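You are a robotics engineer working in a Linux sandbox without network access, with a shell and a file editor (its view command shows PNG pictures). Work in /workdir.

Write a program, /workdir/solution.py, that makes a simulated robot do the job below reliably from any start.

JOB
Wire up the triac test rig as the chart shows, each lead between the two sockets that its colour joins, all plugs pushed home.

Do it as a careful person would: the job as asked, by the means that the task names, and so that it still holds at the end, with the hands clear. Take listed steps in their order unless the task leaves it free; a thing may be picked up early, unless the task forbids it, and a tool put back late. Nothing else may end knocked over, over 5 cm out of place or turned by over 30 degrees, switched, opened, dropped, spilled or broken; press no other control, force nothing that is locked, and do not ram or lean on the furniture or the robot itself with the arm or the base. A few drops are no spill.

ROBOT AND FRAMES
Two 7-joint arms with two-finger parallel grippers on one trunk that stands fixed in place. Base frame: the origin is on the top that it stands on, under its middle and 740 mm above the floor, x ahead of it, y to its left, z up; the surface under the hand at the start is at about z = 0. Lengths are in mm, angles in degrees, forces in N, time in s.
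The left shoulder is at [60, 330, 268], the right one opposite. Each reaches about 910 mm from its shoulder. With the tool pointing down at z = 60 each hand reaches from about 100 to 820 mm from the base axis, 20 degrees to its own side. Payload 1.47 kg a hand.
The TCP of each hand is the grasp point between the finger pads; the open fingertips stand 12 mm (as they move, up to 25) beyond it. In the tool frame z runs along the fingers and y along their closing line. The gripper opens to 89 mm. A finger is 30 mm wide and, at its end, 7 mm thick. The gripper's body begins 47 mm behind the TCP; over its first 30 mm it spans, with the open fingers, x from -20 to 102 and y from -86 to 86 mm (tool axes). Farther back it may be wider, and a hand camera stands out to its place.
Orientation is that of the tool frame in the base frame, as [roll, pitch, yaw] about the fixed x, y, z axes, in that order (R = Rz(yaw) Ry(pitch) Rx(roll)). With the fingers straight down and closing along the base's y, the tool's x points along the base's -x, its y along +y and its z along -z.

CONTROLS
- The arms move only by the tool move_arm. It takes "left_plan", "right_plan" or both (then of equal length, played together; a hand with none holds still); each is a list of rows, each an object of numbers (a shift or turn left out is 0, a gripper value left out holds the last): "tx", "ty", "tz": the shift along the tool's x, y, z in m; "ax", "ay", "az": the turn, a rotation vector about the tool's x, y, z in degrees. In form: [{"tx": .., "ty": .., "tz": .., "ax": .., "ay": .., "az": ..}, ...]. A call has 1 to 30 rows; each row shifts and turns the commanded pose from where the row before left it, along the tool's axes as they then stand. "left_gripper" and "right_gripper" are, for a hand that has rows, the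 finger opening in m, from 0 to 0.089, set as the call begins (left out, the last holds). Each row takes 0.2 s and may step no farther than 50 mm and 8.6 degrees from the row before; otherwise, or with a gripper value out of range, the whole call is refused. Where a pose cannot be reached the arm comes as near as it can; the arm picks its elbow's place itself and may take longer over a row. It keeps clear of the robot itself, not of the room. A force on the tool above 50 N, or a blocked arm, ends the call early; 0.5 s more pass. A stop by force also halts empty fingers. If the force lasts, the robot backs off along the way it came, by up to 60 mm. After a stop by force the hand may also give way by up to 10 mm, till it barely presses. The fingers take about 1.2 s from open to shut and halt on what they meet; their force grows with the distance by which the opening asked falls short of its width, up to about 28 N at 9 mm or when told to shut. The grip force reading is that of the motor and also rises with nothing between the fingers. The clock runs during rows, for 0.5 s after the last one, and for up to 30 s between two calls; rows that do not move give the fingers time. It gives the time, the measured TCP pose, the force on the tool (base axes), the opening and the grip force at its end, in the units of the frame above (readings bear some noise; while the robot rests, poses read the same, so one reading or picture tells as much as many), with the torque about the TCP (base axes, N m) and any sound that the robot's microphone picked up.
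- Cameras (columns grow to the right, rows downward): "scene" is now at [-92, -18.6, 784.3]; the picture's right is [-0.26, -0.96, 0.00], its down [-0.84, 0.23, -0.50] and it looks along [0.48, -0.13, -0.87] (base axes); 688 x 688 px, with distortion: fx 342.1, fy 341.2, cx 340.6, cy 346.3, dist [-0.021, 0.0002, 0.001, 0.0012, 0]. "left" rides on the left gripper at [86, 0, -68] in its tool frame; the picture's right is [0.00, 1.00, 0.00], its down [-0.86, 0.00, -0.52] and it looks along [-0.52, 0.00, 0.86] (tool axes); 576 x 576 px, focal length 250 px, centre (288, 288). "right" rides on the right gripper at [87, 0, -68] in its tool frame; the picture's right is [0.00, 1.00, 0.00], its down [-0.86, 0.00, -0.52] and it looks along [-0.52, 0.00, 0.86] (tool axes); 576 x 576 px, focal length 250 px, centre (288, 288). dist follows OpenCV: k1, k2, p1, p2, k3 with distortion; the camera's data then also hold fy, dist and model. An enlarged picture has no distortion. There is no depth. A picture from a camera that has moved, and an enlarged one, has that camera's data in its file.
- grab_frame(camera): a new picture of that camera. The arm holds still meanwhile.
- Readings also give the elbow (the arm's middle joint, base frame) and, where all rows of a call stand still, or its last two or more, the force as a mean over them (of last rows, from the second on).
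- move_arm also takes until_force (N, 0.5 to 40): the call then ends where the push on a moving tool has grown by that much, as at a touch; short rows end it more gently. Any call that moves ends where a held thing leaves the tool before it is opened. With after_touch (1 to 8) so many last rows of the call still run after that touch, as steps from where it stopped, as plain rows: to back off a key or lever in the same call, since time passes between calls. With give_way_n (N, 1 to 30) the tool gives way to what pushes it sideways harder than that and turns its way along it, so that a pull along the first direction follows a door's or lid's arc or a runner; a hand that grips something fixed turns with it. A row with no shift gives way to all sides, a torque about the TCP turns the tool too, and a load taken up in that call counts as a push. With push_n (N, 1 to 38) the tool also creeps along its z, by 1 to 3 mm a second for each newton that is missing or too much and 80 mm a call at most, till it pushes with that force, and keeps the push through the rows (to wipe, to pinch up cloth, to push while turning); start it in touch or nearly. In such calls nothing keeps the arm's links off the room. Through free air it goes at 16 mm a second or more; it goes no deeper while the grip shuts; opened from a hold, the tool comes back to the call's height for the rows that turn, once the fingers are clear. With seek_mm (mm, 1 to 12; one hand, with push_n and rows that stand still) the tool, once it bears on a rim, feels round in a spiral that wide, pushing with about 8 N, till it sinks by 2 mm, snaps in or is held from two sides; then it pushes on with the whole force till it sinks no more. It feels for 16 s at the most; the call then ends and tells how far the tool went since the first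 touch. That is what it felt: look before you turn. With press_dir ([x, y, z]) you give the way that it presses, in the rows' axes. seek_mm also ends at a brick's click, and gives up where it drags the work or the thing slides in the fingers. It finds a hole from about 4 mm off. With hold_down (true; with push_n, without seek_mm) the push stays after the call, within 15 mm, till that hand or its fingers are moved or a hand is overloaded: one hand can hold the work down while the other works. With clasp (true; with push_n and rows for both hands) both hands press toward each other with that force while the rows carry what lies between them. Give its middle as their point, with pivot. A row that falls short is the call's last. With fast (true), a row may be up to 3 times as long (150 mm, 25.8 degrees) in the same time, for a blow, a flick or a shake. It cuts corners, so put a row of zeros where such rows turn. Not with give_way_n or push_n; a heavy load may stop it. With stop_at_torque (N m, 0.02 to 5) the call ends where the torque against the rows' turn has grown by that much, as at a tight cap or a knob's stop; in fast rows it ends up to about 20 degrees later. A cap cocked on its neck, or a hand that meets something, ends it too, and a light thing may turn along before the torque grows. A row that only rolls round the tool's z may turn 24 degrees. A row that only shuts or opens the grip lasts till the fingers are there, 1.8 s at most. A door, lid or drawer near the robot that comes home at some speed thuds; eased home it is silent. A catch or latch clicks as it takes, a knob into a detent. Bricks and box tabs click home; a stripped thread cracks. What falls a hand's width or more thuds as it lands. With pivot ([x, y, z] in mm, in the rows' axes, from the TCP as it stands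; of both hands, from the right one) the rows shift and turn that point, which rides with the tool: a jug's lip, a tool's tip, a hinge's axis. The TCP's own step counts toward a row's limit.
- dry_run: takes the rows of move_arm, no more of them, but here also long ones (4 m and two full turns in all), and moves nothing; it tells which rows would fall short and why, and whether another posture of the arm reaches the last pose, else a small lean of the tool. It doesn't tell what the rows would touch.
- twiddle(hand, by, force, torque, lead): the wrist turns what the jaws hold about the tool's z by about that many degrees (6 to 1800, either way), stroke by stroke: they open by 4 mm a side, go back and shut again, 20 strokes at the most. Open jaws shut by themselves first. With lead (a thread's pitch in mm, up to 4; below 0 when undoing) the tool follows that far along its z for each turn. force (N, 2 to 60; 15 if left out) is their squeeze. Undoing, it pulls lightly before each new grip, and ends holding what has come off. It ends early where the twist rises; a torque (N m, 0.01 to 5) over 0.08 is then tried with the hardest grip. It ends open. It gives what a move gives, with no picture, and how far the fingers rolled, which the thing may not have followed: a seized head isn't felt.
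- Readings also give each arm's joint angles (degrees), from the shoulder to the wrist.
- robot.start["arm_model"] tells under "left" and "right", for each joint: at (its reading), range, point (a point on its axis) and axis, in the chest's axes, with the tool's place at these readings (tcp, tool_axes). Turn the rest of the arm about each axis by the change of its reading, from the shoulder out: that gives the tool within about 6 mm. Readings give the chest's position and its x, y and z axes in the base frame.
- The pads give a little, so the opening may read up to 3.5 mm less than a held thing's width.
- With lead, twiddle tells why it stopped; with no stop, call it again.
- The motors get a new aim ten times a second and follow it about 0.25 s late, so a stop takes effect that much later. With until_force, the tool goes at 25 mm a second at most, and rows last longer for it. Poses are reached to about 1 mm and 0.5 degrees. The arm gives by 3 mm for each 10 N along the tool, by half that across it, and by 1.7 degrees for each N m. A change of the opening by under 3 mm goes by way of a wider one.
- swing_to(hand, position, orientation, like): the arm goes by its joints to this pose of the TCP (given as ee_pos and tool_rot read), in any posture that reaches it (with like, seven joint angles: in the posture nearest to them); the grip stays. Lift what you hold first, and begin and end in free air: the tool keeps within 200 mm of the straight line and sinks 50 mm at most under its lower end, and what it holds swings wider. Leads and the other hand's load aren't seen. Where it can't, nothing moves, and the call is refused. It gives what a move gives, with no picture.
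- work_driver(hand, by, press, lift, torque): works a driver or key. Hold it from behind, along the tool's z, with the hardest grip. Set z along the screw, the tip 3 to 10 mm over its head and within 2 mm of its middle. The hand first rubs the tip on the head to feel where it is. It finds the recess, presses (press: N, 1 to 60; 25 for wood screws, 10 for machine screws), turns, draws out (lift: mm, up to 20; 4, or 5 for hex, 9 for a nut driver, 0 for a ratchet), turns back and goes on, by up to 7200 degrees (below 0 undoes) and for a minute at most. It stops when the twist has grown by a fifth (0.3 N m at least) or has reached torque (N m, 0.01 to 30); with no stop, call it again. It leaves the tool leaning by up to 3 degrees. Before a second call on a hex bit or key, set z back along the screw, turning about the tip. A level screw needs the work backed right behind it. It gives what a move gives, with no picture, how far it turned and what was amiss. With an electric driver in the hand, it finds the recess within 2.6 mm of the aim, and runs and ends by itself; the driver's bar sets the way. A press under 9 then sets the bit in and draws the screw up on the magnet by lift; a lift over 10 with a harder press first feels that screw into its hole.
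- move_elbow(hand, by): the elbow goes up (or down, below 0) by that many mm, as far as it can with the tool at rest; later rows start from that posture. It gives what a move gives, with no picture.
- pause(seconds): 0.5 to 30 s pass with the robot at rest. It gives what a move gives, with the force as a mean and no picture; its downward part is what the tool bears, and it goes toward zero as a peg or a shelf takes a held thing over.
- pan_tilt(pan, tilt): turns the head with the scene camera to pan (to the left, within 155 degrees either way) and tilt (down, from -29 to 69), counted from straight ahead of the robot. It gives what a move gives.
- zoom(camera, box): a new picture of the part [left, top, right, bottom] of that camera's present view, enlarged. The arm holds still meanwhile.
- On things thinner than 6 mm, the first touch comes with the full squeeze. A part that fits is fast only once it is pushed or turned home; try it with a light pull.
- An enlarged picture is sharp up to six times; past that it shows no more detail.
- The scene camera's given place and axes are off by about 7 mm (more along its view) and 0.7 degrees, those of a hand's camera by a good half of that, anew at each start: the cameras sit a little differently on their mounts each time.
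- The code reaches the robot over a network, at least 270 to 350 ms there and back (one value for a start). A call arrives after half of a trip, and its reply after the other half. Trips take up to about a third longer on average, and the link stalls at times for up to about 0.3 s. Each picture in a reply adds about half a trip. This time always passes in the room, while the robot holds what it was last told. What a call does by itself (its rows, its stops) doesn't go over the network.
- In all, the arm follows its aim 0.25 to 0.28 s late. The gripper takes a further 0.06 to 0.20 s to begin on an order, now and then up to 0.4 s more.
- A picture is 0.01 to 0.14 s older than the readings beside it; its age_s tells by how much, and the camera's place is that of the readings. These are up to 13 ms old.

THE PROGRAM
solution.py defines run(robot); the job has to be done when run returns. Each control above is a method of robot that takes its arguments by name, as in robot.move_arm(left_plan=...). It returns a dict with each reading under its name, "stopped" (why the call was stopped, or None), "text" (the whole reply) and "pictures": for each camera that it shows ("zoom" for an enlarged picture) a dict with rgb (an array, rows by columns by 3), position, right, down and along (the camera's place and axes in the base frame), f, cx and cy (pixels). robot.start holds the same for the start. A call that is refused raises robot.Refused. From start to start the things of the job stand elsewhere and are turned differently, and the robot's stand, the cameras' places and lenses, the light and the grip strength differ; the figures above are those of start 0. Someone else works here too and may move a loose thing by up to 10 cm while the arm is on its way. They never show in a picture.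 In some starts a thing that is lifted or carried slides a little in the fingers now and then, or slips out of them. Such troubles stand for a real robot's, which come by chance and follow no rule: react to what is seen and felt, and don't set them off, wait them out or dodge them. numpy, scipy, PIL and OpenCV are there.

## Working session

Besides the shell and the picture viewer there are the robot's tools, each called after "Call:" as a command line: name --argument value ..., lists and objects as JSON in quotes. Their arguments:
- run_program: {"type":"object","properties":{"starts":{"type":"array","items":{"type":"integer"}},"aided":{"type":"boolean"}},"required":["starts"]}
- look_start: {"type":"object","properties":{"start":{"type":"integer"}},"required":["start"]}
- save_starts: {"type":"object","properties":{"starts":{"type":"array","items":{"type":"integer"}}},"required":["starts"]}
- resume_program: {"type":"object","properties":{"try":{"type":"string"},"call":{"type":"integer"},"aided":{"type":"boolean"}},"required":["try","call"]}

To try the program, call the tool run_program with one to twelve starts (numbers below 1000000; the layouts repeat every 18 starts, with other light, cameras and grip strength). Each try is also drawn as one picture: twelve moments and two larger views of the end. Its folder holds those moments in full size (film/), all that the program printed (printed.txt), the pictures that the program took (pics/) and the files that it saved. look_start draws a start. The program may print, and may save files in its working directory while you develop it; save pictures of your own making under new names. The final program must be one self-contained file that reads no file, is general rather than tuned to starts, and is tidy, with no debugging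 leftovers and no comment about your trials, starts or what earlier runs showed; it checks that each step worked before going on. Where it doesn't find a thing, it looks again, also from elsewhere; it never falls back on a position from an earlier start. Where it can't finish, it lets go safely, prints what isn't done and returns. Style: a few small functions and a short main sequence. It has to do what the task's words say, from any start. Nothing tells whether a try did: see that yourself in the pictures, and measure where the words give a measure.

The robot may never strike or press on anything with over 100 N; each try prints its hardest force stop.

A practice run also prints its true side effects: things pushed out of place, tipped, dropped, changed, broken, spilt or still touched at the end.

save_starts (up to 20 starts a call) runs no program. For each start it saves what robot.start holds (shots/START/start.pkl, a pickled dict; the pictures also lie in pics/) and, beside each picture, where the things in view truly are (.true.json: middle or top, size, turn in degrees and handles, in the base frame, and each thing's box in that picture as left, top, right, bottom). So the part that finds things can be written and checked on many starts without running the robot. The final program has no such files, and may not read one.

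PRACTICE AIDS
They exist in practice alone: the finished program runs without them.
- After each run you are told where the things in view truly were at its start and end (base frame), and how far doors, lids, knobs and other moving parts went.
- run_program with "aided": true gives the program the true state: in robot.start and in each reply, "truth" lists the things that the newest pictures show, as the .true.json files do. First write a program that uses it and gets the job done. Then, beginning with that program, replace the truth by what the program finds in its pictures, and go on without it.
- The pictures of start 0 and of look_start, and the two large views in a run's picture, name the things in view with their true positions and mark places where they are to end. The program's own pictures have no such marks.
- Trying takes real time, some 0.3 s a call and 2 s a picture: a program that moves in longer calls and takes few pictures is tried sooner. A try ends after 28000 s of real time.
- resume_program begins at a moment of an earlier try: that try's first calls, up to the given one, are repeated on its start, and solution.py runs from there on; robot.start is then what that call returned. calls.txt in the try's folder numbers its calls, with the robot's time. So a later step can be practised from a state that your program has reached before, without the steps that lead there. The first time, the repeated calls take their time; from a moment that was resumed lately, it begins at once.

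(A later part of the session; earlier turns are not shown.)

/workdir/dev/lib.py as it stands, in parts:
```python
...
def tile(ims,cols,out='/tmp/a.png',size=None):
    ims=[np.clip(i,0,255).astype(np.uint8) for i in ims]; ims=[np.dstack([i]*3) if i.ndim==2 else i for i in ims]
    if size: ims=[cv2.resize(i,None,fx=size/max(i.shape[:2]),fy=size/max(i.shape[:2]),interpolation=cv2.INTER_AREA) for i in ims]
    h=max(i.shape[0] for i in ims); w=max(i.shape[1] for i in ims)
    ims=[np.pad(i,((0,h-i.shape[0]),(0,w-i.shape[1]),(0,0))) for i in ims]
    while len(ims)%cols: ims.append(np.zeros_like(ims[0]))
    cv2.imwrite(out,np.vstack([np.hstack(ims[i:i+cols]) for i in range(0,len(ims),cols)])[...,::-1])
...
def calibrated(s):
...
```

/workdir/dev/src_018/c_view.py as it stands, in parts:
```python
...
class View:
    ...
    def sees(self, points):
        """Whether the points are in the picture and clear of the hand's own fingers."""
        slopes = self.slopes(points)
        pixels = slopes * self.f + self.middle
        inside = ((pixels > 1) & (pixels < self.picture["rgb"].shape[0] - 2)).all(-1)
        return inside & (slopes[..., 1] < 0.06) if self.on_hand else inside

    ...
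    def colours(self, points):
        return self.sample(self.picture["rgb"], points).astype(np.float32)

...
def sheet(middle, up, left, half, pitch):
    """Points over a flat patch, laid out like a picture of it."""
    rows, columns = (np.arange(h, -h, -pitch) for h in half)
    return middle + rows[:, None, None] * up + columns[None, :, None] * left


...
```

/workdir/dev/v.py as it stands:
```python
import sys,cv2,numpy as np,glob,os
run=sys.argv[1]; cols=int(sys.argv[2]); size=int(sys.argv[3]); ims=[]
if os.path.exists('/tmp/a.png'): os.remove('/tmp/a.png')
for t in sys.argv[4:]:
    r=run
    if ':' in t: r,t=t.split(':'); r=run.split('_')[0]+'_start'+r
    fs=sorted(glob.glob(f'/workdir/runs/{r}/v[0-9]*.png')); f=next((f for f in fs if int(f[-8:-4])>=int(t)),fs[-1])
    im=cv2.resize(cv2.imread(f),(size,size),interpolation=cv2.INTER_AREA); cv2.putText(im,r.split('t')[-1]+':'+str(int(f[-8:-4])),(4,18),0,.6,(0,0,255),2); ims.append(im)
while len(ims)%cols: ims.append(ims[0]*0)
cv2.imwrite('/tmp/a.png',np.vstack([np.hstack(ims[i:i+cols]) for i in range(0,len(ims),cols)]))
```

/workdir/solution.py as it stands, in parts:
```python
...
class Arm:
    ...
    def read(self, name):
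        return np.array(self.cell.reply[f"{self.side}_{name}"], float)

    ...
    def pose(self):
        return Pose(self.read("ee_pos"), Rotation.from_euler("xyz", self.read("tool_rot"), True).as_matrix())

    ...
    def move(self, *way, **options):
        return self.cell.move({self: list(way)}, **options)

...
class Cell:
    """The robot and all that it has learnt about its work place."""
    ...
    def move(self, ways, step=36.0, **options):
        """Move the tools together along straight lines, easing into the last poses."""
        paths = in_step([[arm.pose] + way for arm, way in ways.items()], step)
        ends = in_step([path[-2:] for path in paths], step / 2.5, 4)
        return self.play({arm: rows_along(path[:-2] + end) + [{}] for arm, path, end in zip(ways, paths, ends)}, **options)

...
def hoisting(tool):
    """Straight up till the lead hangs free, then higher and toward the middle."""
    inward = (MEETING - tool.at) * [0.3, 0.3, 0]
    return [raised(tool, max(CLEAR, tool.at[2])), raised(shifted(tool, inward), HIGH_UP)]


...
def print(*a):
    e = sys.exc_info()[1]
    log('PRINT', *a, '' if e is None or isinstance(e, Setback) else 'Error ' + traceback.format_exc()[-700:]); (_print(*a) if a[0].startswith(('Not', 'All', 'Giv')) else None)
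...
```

View /tmp/a.png

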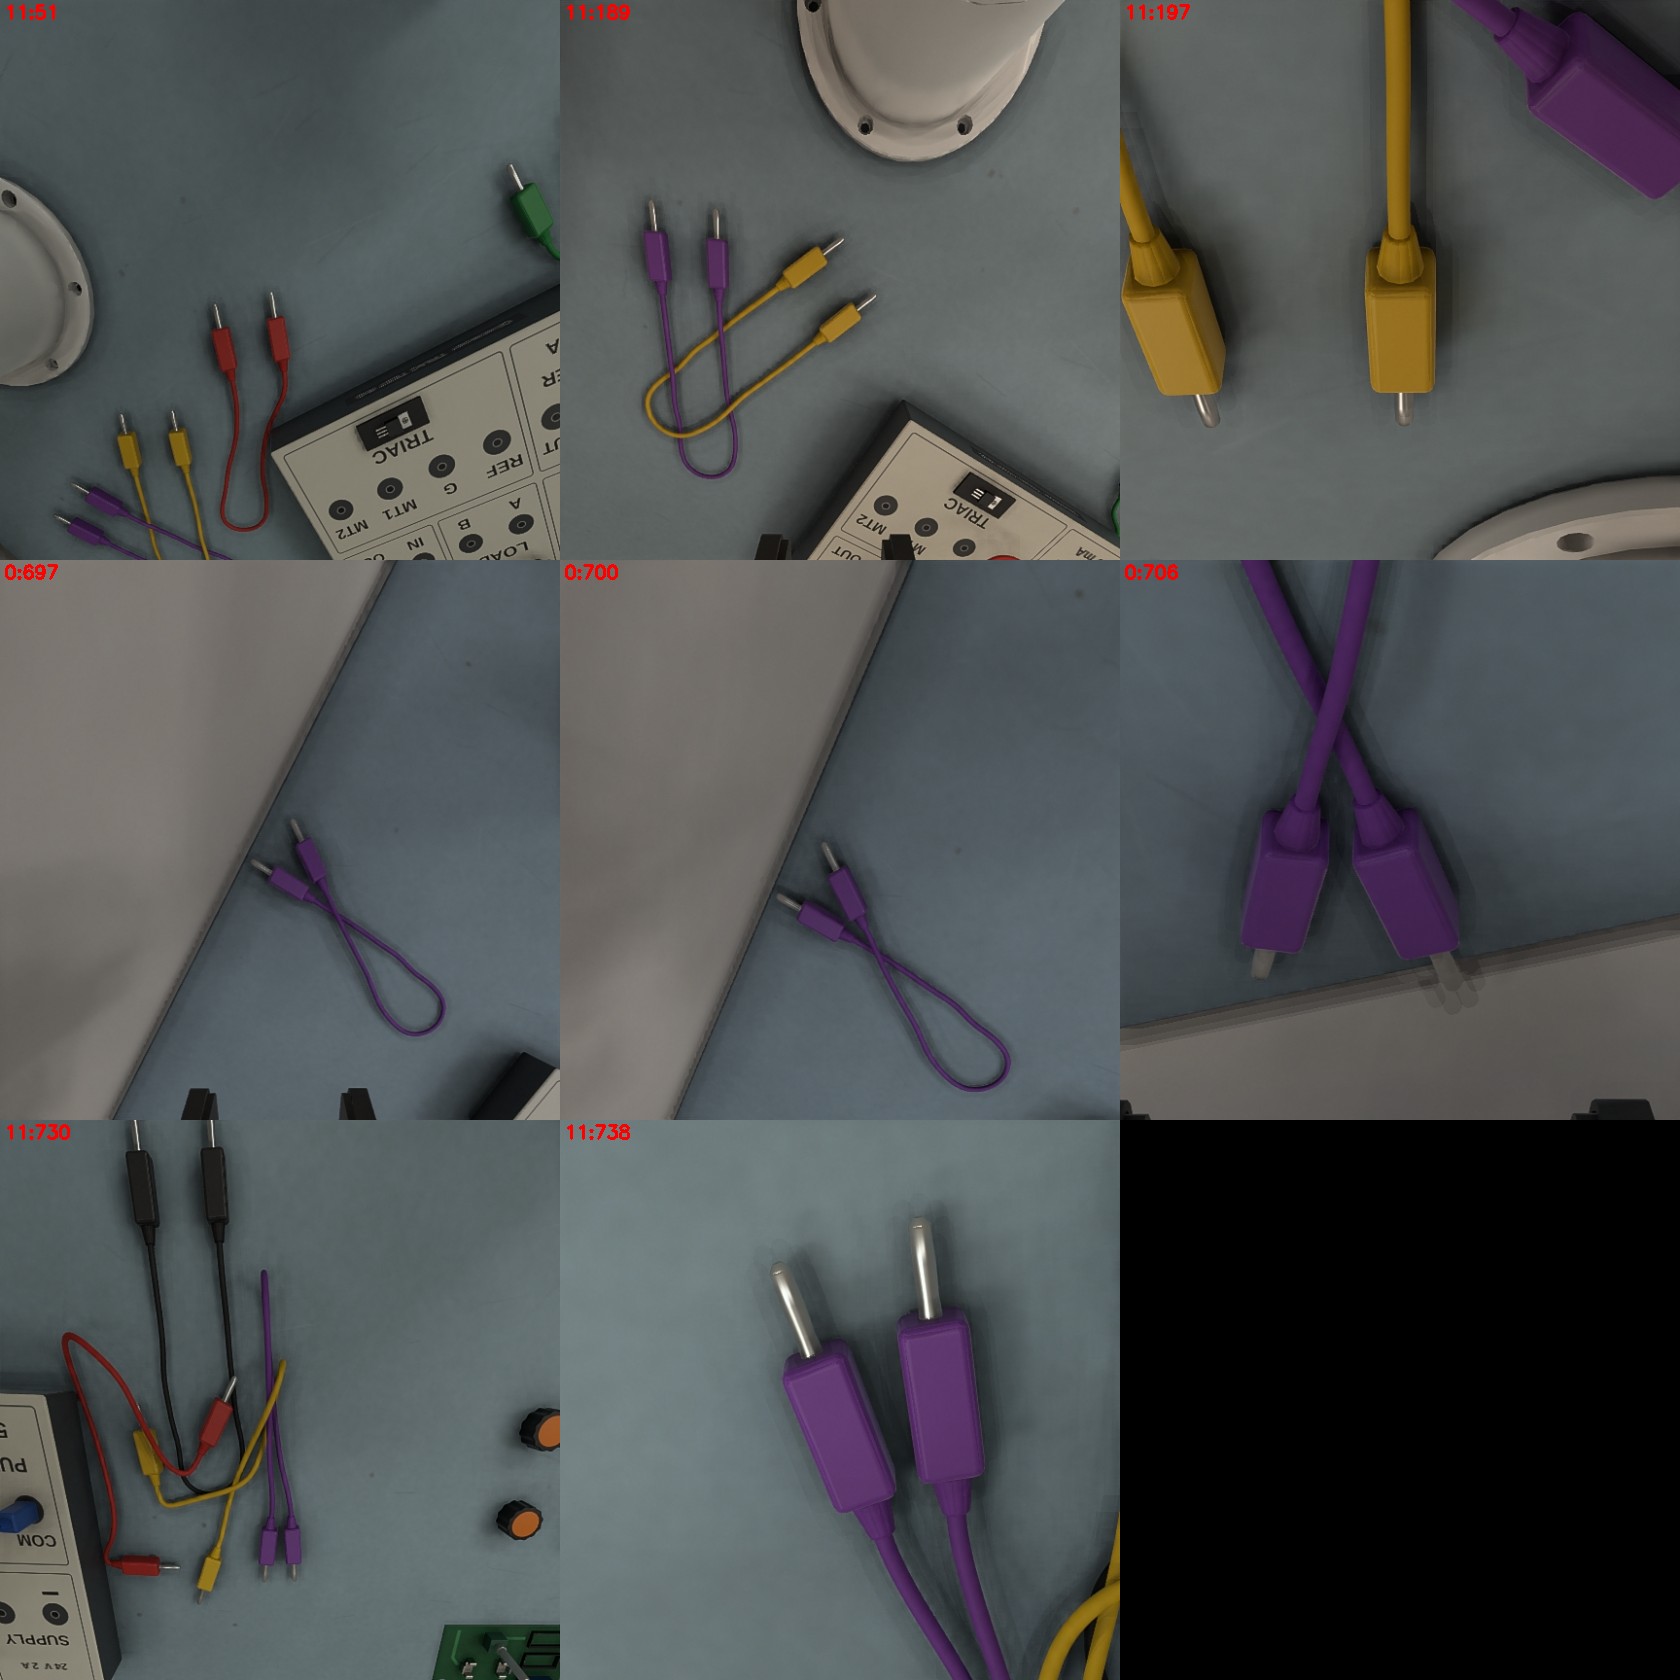

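```bash
cd /workdir; cat dev/lib.py | head -60; ls runs | grep -E "^(018|019|02)" | tr '\n' ' '; ls runs/018_start2 | head -30 | tr '\n' ' '
```

```text
import sys,time,glob,pickle; sys.path.insert(0,'/workdir/dev')
exec(''.join(open(f).read() for f in sorted(glob.glob('/workdir/src/*.py'))))
np.set_printoptions(precision=1,suppress=True,linewidth=170)
def load(f): return pickle.load(open(f,'rb'))
def tile(ims,cols,out='/tmp/a.png',size=None):
    ims=[np.clip(i,0,255).astype(np.uint8) for i in ims]; ims=[np.dstack([i]*3) if i.ndim==2 else i for i in ims]
    if size: ims=[cv2.resize(i,None,fx=size/max(i.shape[:2]),fy=size/max(i.shape[:2]),interpolation=cv2.INTER_AREA) for i in ims]
    h=max(i.shape[0] for i in ims); w=max(i.shape[1] for i in ims)
    ims=[np.pad(i,((0,h-i.shape[0]),(0,w-i.shape[1]),(0,0))) for i in ims]
    while len(ims)%cols: ims.append(np.zeros_like(ims[0]))
    cv2.imwrite(out,np.vstack([np.hstack(ims[i:i+cols]) for i in range(0,len(ims),cols)])[...,::-1])
def data(s): return load(f'/workdir/runs/{"012" if s<9 else "013"}_start{s}/data.pkl')
def calibrated(s):
    D=data(s); hv=View(D['head'][0],on_hand=False)
    hs=see_sockets(hv,np.array([380.,-160,PANEL]),(220,320),1.0); rig=compose(rows_pose(hs),Pose(-SOCKETS.mean(0),np.eye(3)))
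    S=[(v,see_sockets(v,rig.at,(110,150),.5)) for v in (View(D['cal%d'%k][0]) for k in range(3))]
    lf,rig=calibrate(S,rig,False)
    hf,_=calibrate([(hv,hs)],rig,True)
    v=View(D['calr'][0]); rf,_=calibrate([(v,see_sockets(v,rig.at,(110,150),.5))],rig,True)
    V={k:View(p,hf if k.startswith('head') else rf if k.startswith(('right','calr')) else lf,not k.startswith('head')) for k,(p,_) in D.items()}
    W={c:np.median(V[c].colours(sheet(rig.at,X,Y,(60,100),4)),(0,1)) for c in('cal0','calr','head')}
    for k,v in V.items(): v.white=W['head' if k.startswith('head') else 'calr' if k.startswith(('right','calr')) else 'cal0']
    return D,V,rig,(lf,rf,hf)
def true_plugs(s):
    import json
    T={}
    D=data(s); lists=[r.get('truth',[]) for _,r in D.values()]+[json.load(open(f'/workdir/shots/{s}/pics/000_{c}.true.json'))['things'] for c in('scene','left','right')]
    for l in lists:
        for t in l:
            if t['name'].endswith(' plug'):
                a=np.radians(t['yaw']+270); T[tuple(np.round(np.array(t['centre'])[:2]/6))]=(t['name'].split()[0],np.array(t['centre']),np.array([np.cos(a),np.sin(a),0]),t['tilt'])
    return list(T.values())
def lview(run,n):
    import os
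    while not os.path.exists(f'/workdir/runs/{run}/v{n:04d}.png'): n+=1
    pic,fix,white,spot,truth=load(f'/workdir/runs/{run}/v{n:04d}.pkl'); pic['rgb']=cv2.imread(f'/workdir/runs/{run}/v{n:04d}.png')[...,::-1].copy()
    v=View(pic,fix,white=white); v.spot,v.truth,v.tag=spot,truth,'%04d'%n; return v
def overlay(v,colour,pose,half=36):
    ray=unit(pose.at-v.at); side=unit(np.cross(ray,Z)); pts=sheet(pose.at,np.cross(side,ray),-side,(half,half),.2)
    im=v.colours(pts)*1.4; g=outside(pose,v.at,unit(pts-v.at).reshape(-1,3)).reshape(im.shape[:2]); m=np.dstack([v.like(colour,pts)*255]*3)
    for i in (im,m): i[np.abs(g)<.1]=(255,0,255)
    return np.vstack([im,m])
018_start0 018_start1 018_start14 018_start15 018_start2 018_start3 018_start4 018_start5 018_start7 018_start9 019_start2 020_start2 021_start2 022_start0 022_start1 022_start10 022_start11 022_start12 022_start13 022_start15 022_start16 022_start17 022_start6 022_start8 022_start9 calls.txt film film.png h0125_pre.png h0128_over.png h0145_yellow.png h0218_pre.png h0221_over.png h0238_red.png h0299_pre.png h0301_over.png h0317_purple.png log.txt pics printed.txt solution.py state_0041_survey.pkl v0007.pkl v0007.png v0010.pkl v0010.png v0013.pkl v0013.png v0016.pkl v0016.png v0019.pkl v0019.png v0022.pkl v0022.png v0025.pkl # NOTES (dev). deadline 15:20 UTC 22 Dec
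```

```bash
cd /workdir/dev; cat > t_floor.py <<'EOF'
from lib import *
ims=[]
for s in range(18):
    D,V,rig,_=calibrated(s)
    pts=sheet(np.array([330.,-190,2]),X,Y,(260,450),1.3)
    out=np.zeros(pts.shape[:2]+(3,)); best=np.full(pts.shape[:2],1e9)
    for k,v in V.items():
        if k.startswith('head_all'): continue
        d=np.linalg.norm(pts-v.at,axis=-1); cost=d**2/v.f/ (v.at[2]/d) * (30 if k.startswith('head') else 1)
        ok=v.sees(pts)&(cost<best); out[ok]=(v.colours(pts)/v.white*215)[ok]; best[ok]=cost[ok]
    out=np.clip(out,0,255).astype(np.uint8).copy(); cv2.putText(out,str(s),(5,25),0,.9,(255,0,0),2); ims.append(out)
tile(ims[:9],3,'/tmp/a.png'); tile(ims[9:],3,'/tmp/b.png')
EOF
python t_floor.py
```

```text
(no output)
```

View /tmp/a.png

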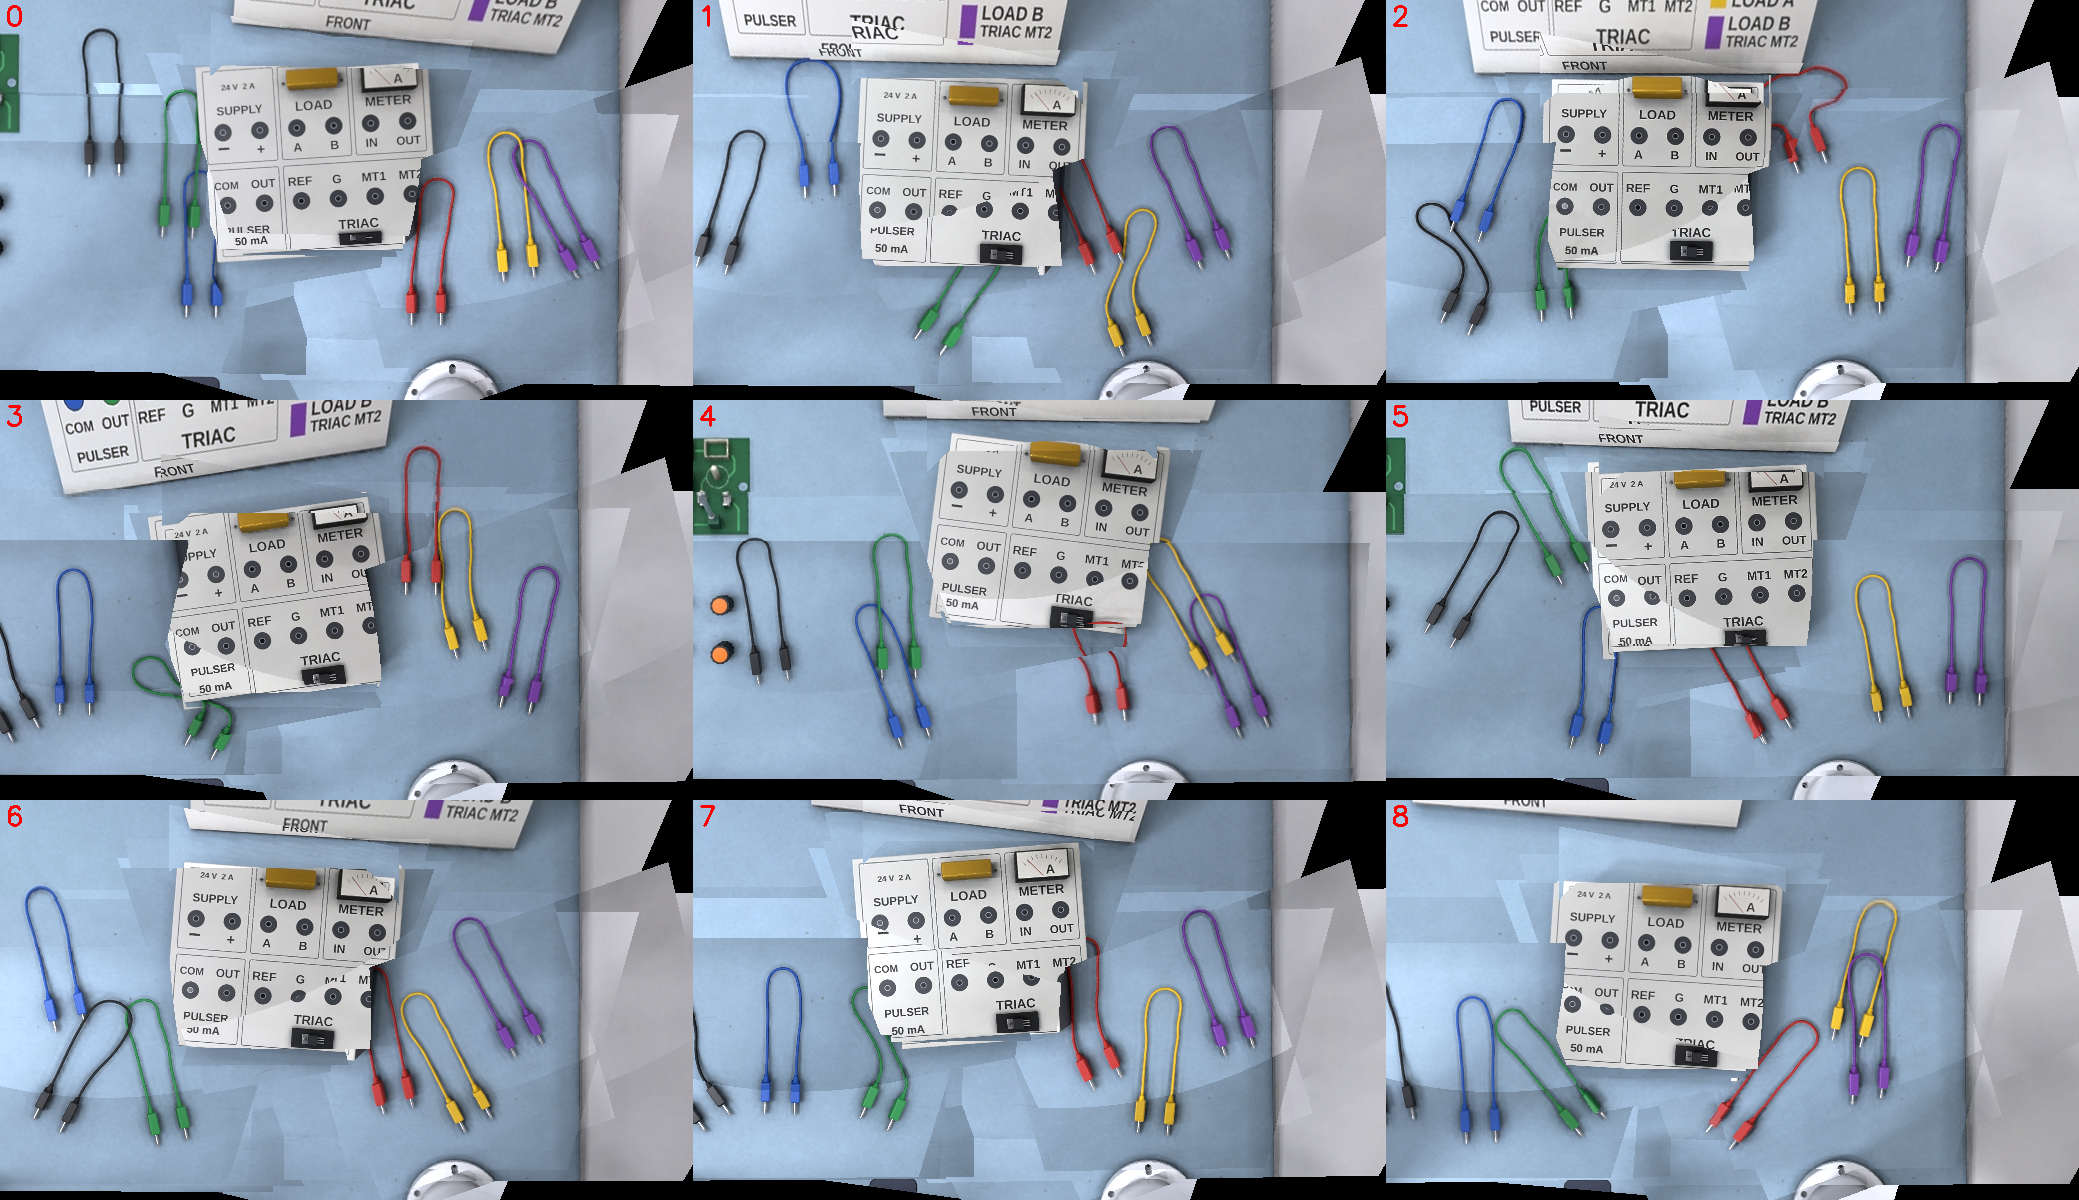

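View /tmp/b.png

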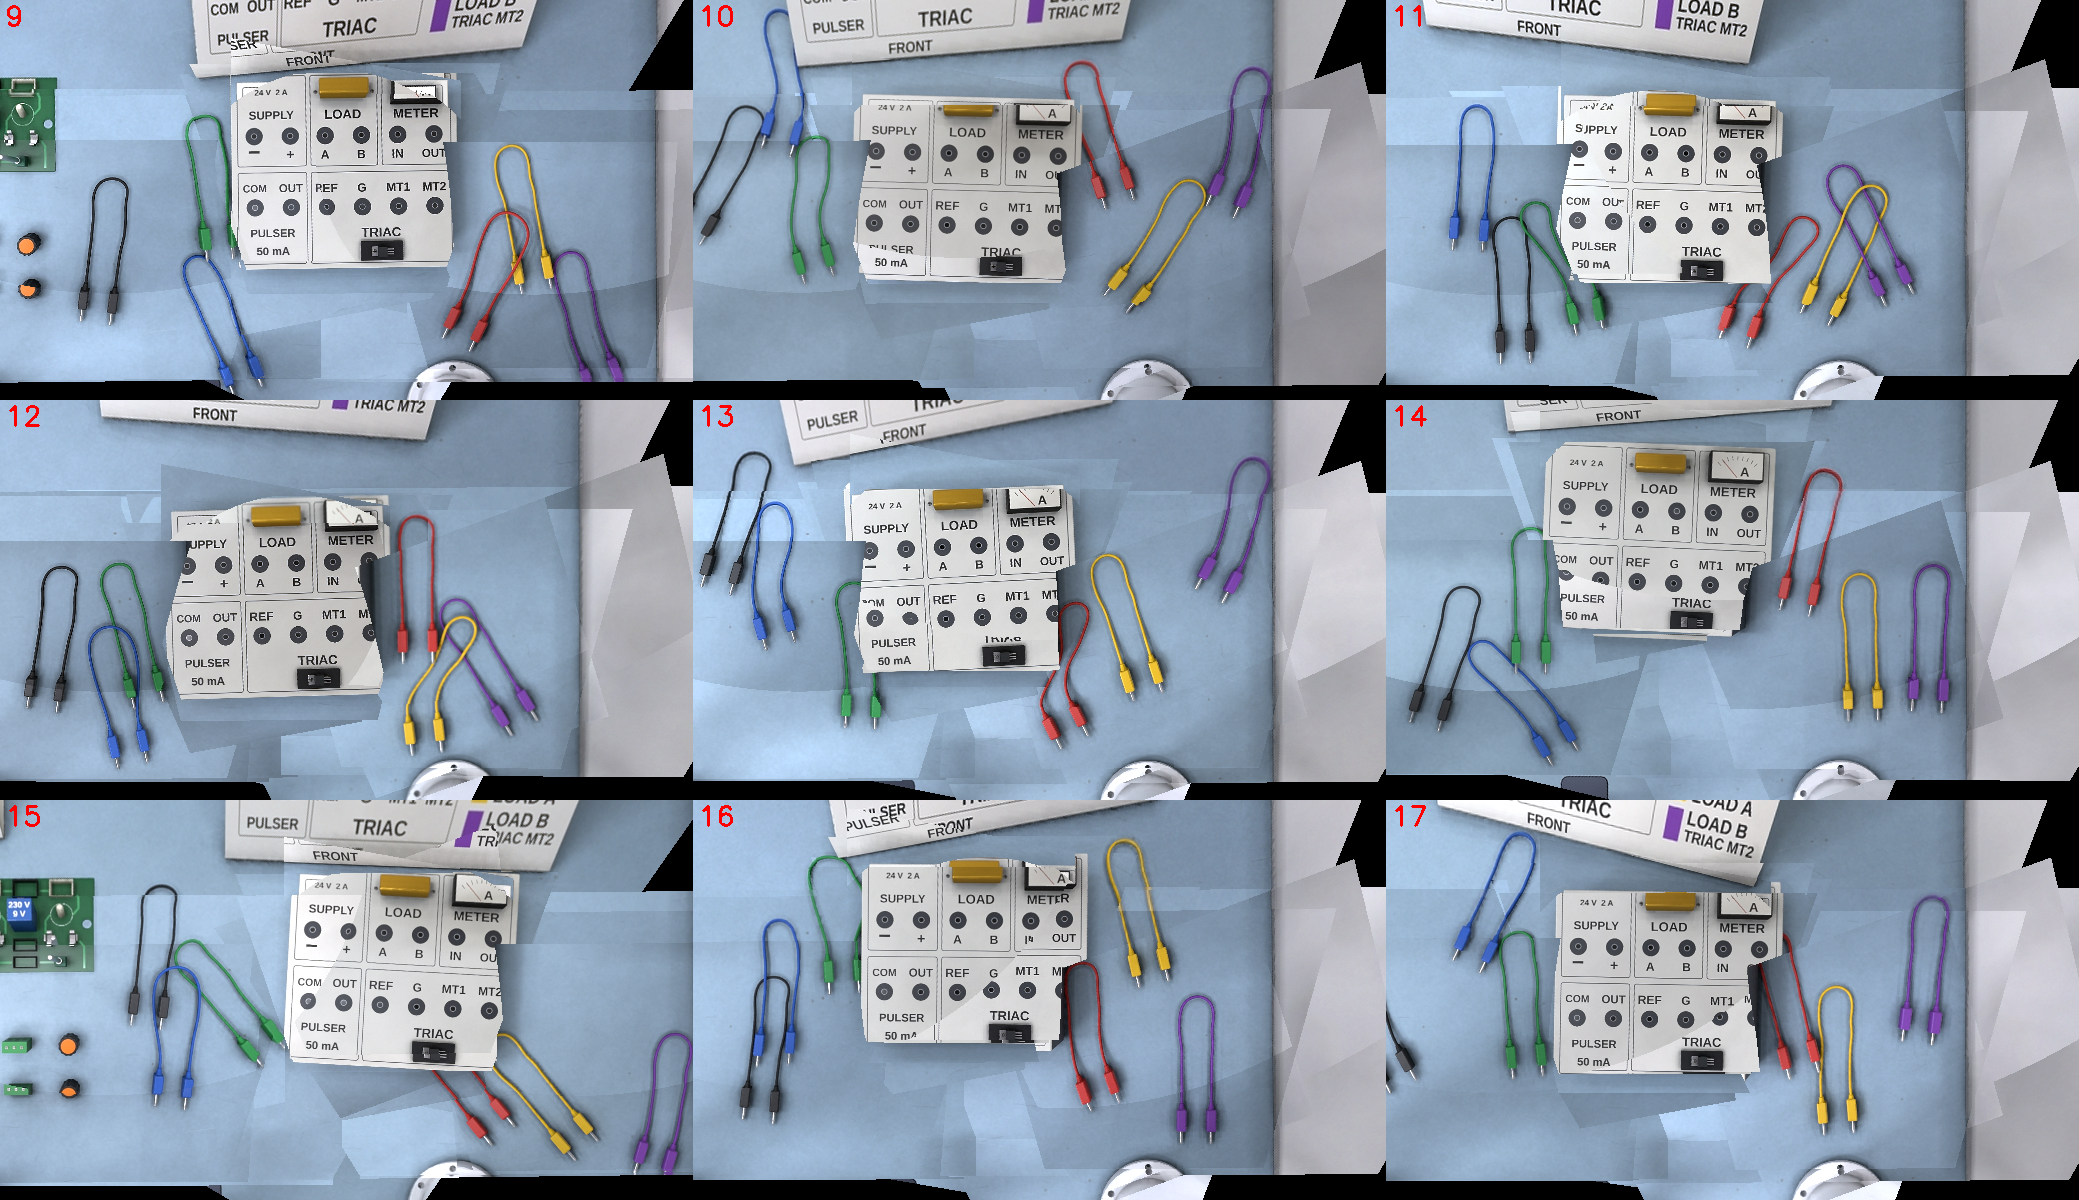

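```bash
cd /workdir; tail -8 runs/022_start15/calls.txt | cut -c1-300; cat runs/022_start15/printed.txt | tail; echo; sed -n '/LEAD red/,/CATCH/p' runs/018_start15/log.txt | cut -c1-200|head -12;  sed -n '/LEAD red/,/CATCH/p' runs/018_start5/log.txt | cut -c1-200|head -12; echo; sed -n '/LEAD green/,/hanging/p' runs/022_start1/log.txt | cut -c1-200; echo;  sed -n '/LEAD red/,/gripped/p' runs/022_start16/log.txt | head -20| cut -c1-200; sed -n '/LEAD blue/,/hanging/p' runs/022_start16/log.txt | cut -c1-200; head -14 runs/022_start9/log.txt | cut -c1-260 | sed -n '1p;10,14p'
```

```text
48 106.0 s swing_to
49 107.8 s move_arm
50 109.0 s move_arm
51 109.5 s zoom
52 112.0 s move_arm
53 114.0 s move_arm
54 115.8 s move_arm
55 116.7 s move_arm

[120 258] LEAD red [2, 5]
[120 258]   glance [ 168. -360.    0.]
[126 270]   plug red [ 167. -360.    6.] h218 crowd 0.00 ['0123', '0126'] err [-0.6  0.1  0. ] tilt 90/90 yaw 38/39
[126 270]   plug red [ 190. -390.    6.] h218 crowd 0.00 ['0123', '0126'] err [-0.4 -0.4  0. ] tilt 90/90 yaw 38/39
[126 270]   PICK 8.0s right ('[ 190. -390.    6.] h218', 'toolz', [0.35, -0.24, -0.91], 'q', array([-45., -39.,  32., 153.,   8.,  85., 150.]))
[131 285]   plug red [ 190. -390.    6.] h218 crowd 0.00 ['0123', '0126', '0131'] err [-0.4 -0.1  0. ] tilt 90/90 yaw 38/39
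[134 292]   gripped 12.3 20.7 F [3.4 4.  6.1]
[134 292]  CATCH left
[121 248] LEAD red [2, 5]
[121 248]   glance [ 170.1 -221.     0. ]
[128 263]   plug red [ 170. -219.    6.] h210 crowd 0.00 ['0125', '0128'] err [-0.2 -0.9  0. ] tilt 90/90 yaw 30/30
[128 263]   plug red [ 189. -252.    6.] h210 crowd 0.00 ['0125', '0128'] err [-0.2 -1.1  0. ] tilt 90/90 yaw 30/30
[129 266]   PICK 1.9s right ('[ 170. -219.    6.] h210', 'toolz', [0.4, 0.14, -0.91], 'q', array([  8., -35.,  36., 149.,  13.,  86., 160.]))
[134 279]   plug red [ 170. -219.    6.] h210 crowd 0.00 ['0125', '0128', '0134'] err [-0.4 -0.7  0. ] tilt 90/90 yaw 30/30
[137 286]   gripped 11.9 28.3 F [ 0.6 -0.1  1.2]
[137 286]  CATCH left

[325 763] LEAD green [1, 2, 4, 5, 6, 8]
[326 763]   glance [176.  -42.1   0. ]
[332 774]   plug green [155. -75.   6.] h146 crowd 0.00 ['0329', '0332'] err [ 0.9 -0.3  0. ] tilt 90/90 yaw 56/56
[332 774]   plug green [176. -44.   6.] h146 crowd 0.00 ['0329', '0332'] err [1.3 0.4 0. ] tilt 90/90 yaw 56/56
[332 774]   PICK 0.2s left 55 ('[155. -75.   6.] h146', 'toolz', [0.0, 0.0, -1.0], 'shift 0 open 26', 'q', array([  52.,   -8.,   24.,  132.,    4.,   55., -140.]))
[337 783]   plug green [155. -75.   6.] h146 crowd 0.00 ['0329', '0332', '0337'] err [ 0.8 -0.5  0. ] tilt 90/90 yaw 56/56
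[340 790]   gripped 12.0 27.7 F [-0.8  0.1  0.5]
[340 790]  CATCH right
[352 832]   hanging [388. -10. 220.] h267 [0.85, 0.96, 0.68] ['0346', '0349', '0352'] err [ 0.4  0.9 -0.2] tilt 6/7 yaw 87/86

[42 74] LEAD red []
[43 74]   glance [ 227. -286.    0.]
[49 89]   plug red [ 228. -284.    6.] h200 crowd 0.00 ['0046', '0049'] err [-1.2  0.3  0. ] tilt 90/90 yaw 20/19
[49 89]   plug red [ 215. -248.    6.] h200 crowd 0.04 ['0046', '0049'] err [-1.3  0.7  0. ] tilt 90/90 yaw 20/19
[49 89]   PICK 0.9s right 60 ('[ 228. -284.    6.] h200', 'toolz', [0.42, 0.0, -0.91], 'shift 0 open 26', 'q', array([-29., -33.,  42., 146.,  15.,  85., -21.]))
[54 100]   settle none red [ 228. -284.    6.] h200 ['0046', '0049', '0054']
[54 100] PRINT The red lead: the plug is no longer where it was seen. 
[59 117]   glance [ 228. -285.    0.]
[65 130]   plug red [ 228. -283.    6.] h200 crowd 0.00 ['0062', '0065'] err [-1.5  0.3  0. ] tilt 90/90 yaw 20/19
[65 130]   plug red [ 215. -248.    6.] h200 crowd 0.04 ['0062', '0065'] err [-1.5  0.7  0. ] tilt 90/90 yaw 20/19
[65 130]   PICK 0.9s right 60 ('[ 228. -283.    6.] h200', 'toolz', [0.42, 0.0, -0.91], 'shift 0 open 26', 'q', array([-29., -33.,  42., 146.,  15.,  85., -21.]))
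[70 142]   settle none red [ 228. -283.    6.] h200 ['0062', '0065', '0070']
[70 142] PRINT The red lead: the plug is no longer where it was seen. 
[75 159]   glance [ 229. -284.    0.]
[81 172]   plug red [ 228. -283.    6.] h200 crowd 0.00 ['0078', '0081'] err [-1.2  0.3  0. ] tilt 90/90 yaw 20/19
[81 172]   plug red [ 215. -248.    6.] h200 crowd 0.04 ['0078', '0081'] err [-1.2  0.6  0. ] tilt 90/90 yaw 20/19
[81 172]   PICK 0.7s right 60 ('[ 228. -283.    6.] h200', 'toolz', [0.42, 0.0, -0.91], 'shift 0 open 26', 'q', array([-29., -33.,  42., 146.,  15.,  85., -21.]))
[86 184]   settle none red [ 228. -283.    6.] h200 ['0078', '0081', '0086']
[86 184] PRINT The red lead: the plug is no longer where it was seen. 
[91 200]   glance [ 228.5 -284.5    0. ]
[275 640] LEAD blue [1, 2, 4, 5]
[276 640]   glance [274.5 175.    0. ]
[282 656]   plug blue [278. 134.   6.] h176 crowd 0.03 ['0279', '0282'] err [-1.2 -0.9  0. ] tilt 90/90 yaw 86/85
[282 656]   plug blue [275. 174.   6.] h172 crowd 0.00 ['0279', '0282'] err [-0.9 -1.1  0. ] tilt 90/90 yaw 82/83
[282 656]   PICK 0.2s left 82 ('[275. 174.   6.] h172', 'toolz', [0.0, 0.0, -1.0], 'shift 0 open 26', 'q', array([  38.,  -40.,   -2.,  158.,   -2.,   62., -151.]))
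[287 671]   plug blue [275. 174.   6.] h172 crowd 0.00 ['0279', '0282', '0287'] err [-0.9 -1.2  0. ] tilt 90/90 yaw 82/83
[290 678]   gripped 12.0 28.1 F [-0.5  0.8 -0.5]
[290 678]  CATCH right
[291 680]     @hoist move_ {'until_force': 20} row 1 (left hand): the held thing left  [] ('l', array([276., 174.,  46.]), array([ -3.4, -34.8,   8.3]))
[293 683] PRINT The blue lead: the lead is caught or has slipped. 
[299 706]   glance [278.5 132.5   0. ]
[305 716]   plug blue [278. 134.   6.] h175 crowd 0.08 ['0302', '0305'] err [-0.8 -0.7  0. ] tilt 90/90 yaw 85/85
[305 716]   plug blue [275. 176.   6.] h173 crowd 0.00 ['0302', '0305'] err [-1.  -0.3  0. ] tilt 90/90 yaw 83/83
[305 716]   PICK 0.2s left 82 ('[275. 176.   6.] h173', 'toolz', [0.0, 0.0, -1.0], 'shift -9 open 26', 'q', array([ 37., -39.,  -3., 157.,  -2.,  61.,  30.]))
[310 729]   plug blue [275. 175.   6.] h173 crowd 0.00 ['0302', '0305', '0310'] err [-1.2  0.1  0. ] tilt 90/90 yaw 83/83
[312 734]     @take move_ {'until_force': 5} row 3 (left hand): the force on the too [] ('l', array([284., 174.,  28.]), array([-0.2, -0.7,  1.3]))
[314 737]   gripped 12.2 28.2 F [ 0.4 -0.8  0.6]
[314 737]  CATCH right
[326 776]   hanging [397. -21. 218.] h303 [0.95, 0.87, 0.89] ['0320', '0323', '0326'] err [-0.8 -1.5  0.5] tilt 3/4 yaw 33/33
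[4 6] REFUSED swing_to swing_to was refused: it found no way there; nothing moved
[13 6] REFUSED swing_to swing_to was refused: it found no way there; nothing moved
[23 23]   glance [ 203.3 -186.8    0. ]
[26 27]   glance [260.   63.2   0. ]
[29 34]   glance [260. 240.   0.]
[45 71]   glance [ 280.  -446.8    0. ]
```

```bash
cd /workdir; cat dev/mkres.py; cat dev/build.sh; cp solution.py /tmp/sol022.py; cat src/*.py > solution.py; cat >> solution.py <<'EOF'

def run(robot):
    robot.start.setdefault("pictures", {}).setdefault("scene", None)
    cell = Cell(robot); arm = cell.right
    print(arm.pose.at, arm.read('opening'), arm.read('wrist_force'))
    r = arm.move(*hoisting(arm.pose), until_force=20)
    print(r, cell.reply['stopped'], arm.pose.at, arm.read('opening'), arm.read('wrist_force'))
EOF
python dev/v.py 022_start16 2 600 54 49
```

```text
# mkres.py run_dir  -> prints python source with restore(robot) giving a Cell
import sys,pickle,glob,numpy as np
d=pickle.load(open(sorted(glob.glob(f'/workdir/runs/{sys.argv[1]}/state_*_survey.pkl'))[0],'rb'))
L=lambda a:np.array(a).round(5).tolist()
print(f'''
def restore(robot, plugged=()):
    if 'scene' not in robot.start.get('pictures', {{}}):
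        robot.start['pictures'] = robot.grab_frame(camera='scene')['pictures']
    c = Cell(robot)
    c.wall, c.wiring = {float(d['wall'])}, {d['wiring']}
    c.rig = Pose(*map(np.array, {[L(x) for x in d['rig']]}))
    c.chart = Box(*map(np.array, {[L(x) for x in d['chart']]}))
    for a, (f, w) in zip(c.arms, {[[L(x) for x in d['arms'][s]] for s in ('left','right')]}):
        a.camera_fix, a.white = np.array(f), np.array(w, np.float32)
    c.plugged = {{n: in_socket(c, n, 90) for n in plugged}}
    return c
''')
#!/bin/bash
# build.sh [extra dev files]
cd /workdir && cat src/*.py "$@" > solution.py && python -c "import ast;ast.parse(open('solution.py').read())" && wc -l solution.py
```

Call:
resume_program --try "022_start15" --call 54 --aided true

```text
start 15: the program ran to its end; ended at 136 s after 1 calls; force stops 0; side effects: rig red lead b is still touched; picture: runs/023_start15/film.png
truly, at the start (base frame, mm): black lead middle [416.0, 56.0, 3.0]; black plug middle [322.0, 88.0, 6.0], turned -98.0 degrees; black plug middle [317.0, 50.0, 6.0], turned -98.0 degrees; blue lead middle [311.0, 32.0, 5.0]; blue plug middle [217.0, 58.0, 6.0], turned -97.0 degrees; blue plug middle [212.0, 20.0, 6.0], turned -97.0 degrees; green lead middle [350.0, -17.0, 3.0]; green plug middle [261.0, -62.0, 6.0], turned -52.0 degrees; green plug middle [285.0, -92.0, 6.0], turned -52.0 degrees; red lead middle [252.0, -317.0, 3.0]; red plug middle [163.0, -363.0, 6.0], turned -51.0 degrees; red plug middle [187.0, -393.0, 6.0], turned -51.0 degrees; yellow lead middle [230.0, -421.0, 3.0]; purple lead middle [219.0, -609.0, 3.0]; triac test rig middle [365.0, -259.0, 30.0], turned -94.0 degrees; wiring chart middle [600.0, -247.0, 133.0],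 turned -93.0 degrees
truly, at the end (base frame, mm): black lead middle [416.0, 56.0, 3.0]; black plug middle [322.0, 88.0, 6.0], turned -98.0 degrees; black plug middle [317.0, 50.0, 6.0], turned -98.0 degrees; blue lead middle [311.0, 32.0, 5.0]; blue plug middle [217.0, 58.0, 6.0], turned -97.0 degrees; blue plug middle [212.0, 20.0, 6.0], turned -97.0 degrees; green lead middle [350.0, -17.0, 3.0]; green plug middle [261.0, -62.0, 6.0], turned -52.0 degrees; green plug middle [285.0, -92.0, 6.0], turned -52.0 degrees; red lead middle [300.0, -290.0, 364.0]; red plug middle [291.0, -295.0, 199.0], turned -142.0 degrees; red plug middle [246.0, -281.0, 501.0], turned -86.0 degrees; yellow lead middle [229.0, -420.0, 3.0]; yellow plug middle [145.0, -470.0, 6.0], turned -45.0 degrees; yellow plug middle [167.0, -499.0, 6.0], turned -50.0 degrees; purple lead middle [219.0, -609.0, 3.0]
[ 204.8 -388.3   32.6] 11.8 [3.8 5.6 5.4]
True None [ 261.8 -279.4  527.5] 11.8 [ 0.3  0.7 -0.4]
```

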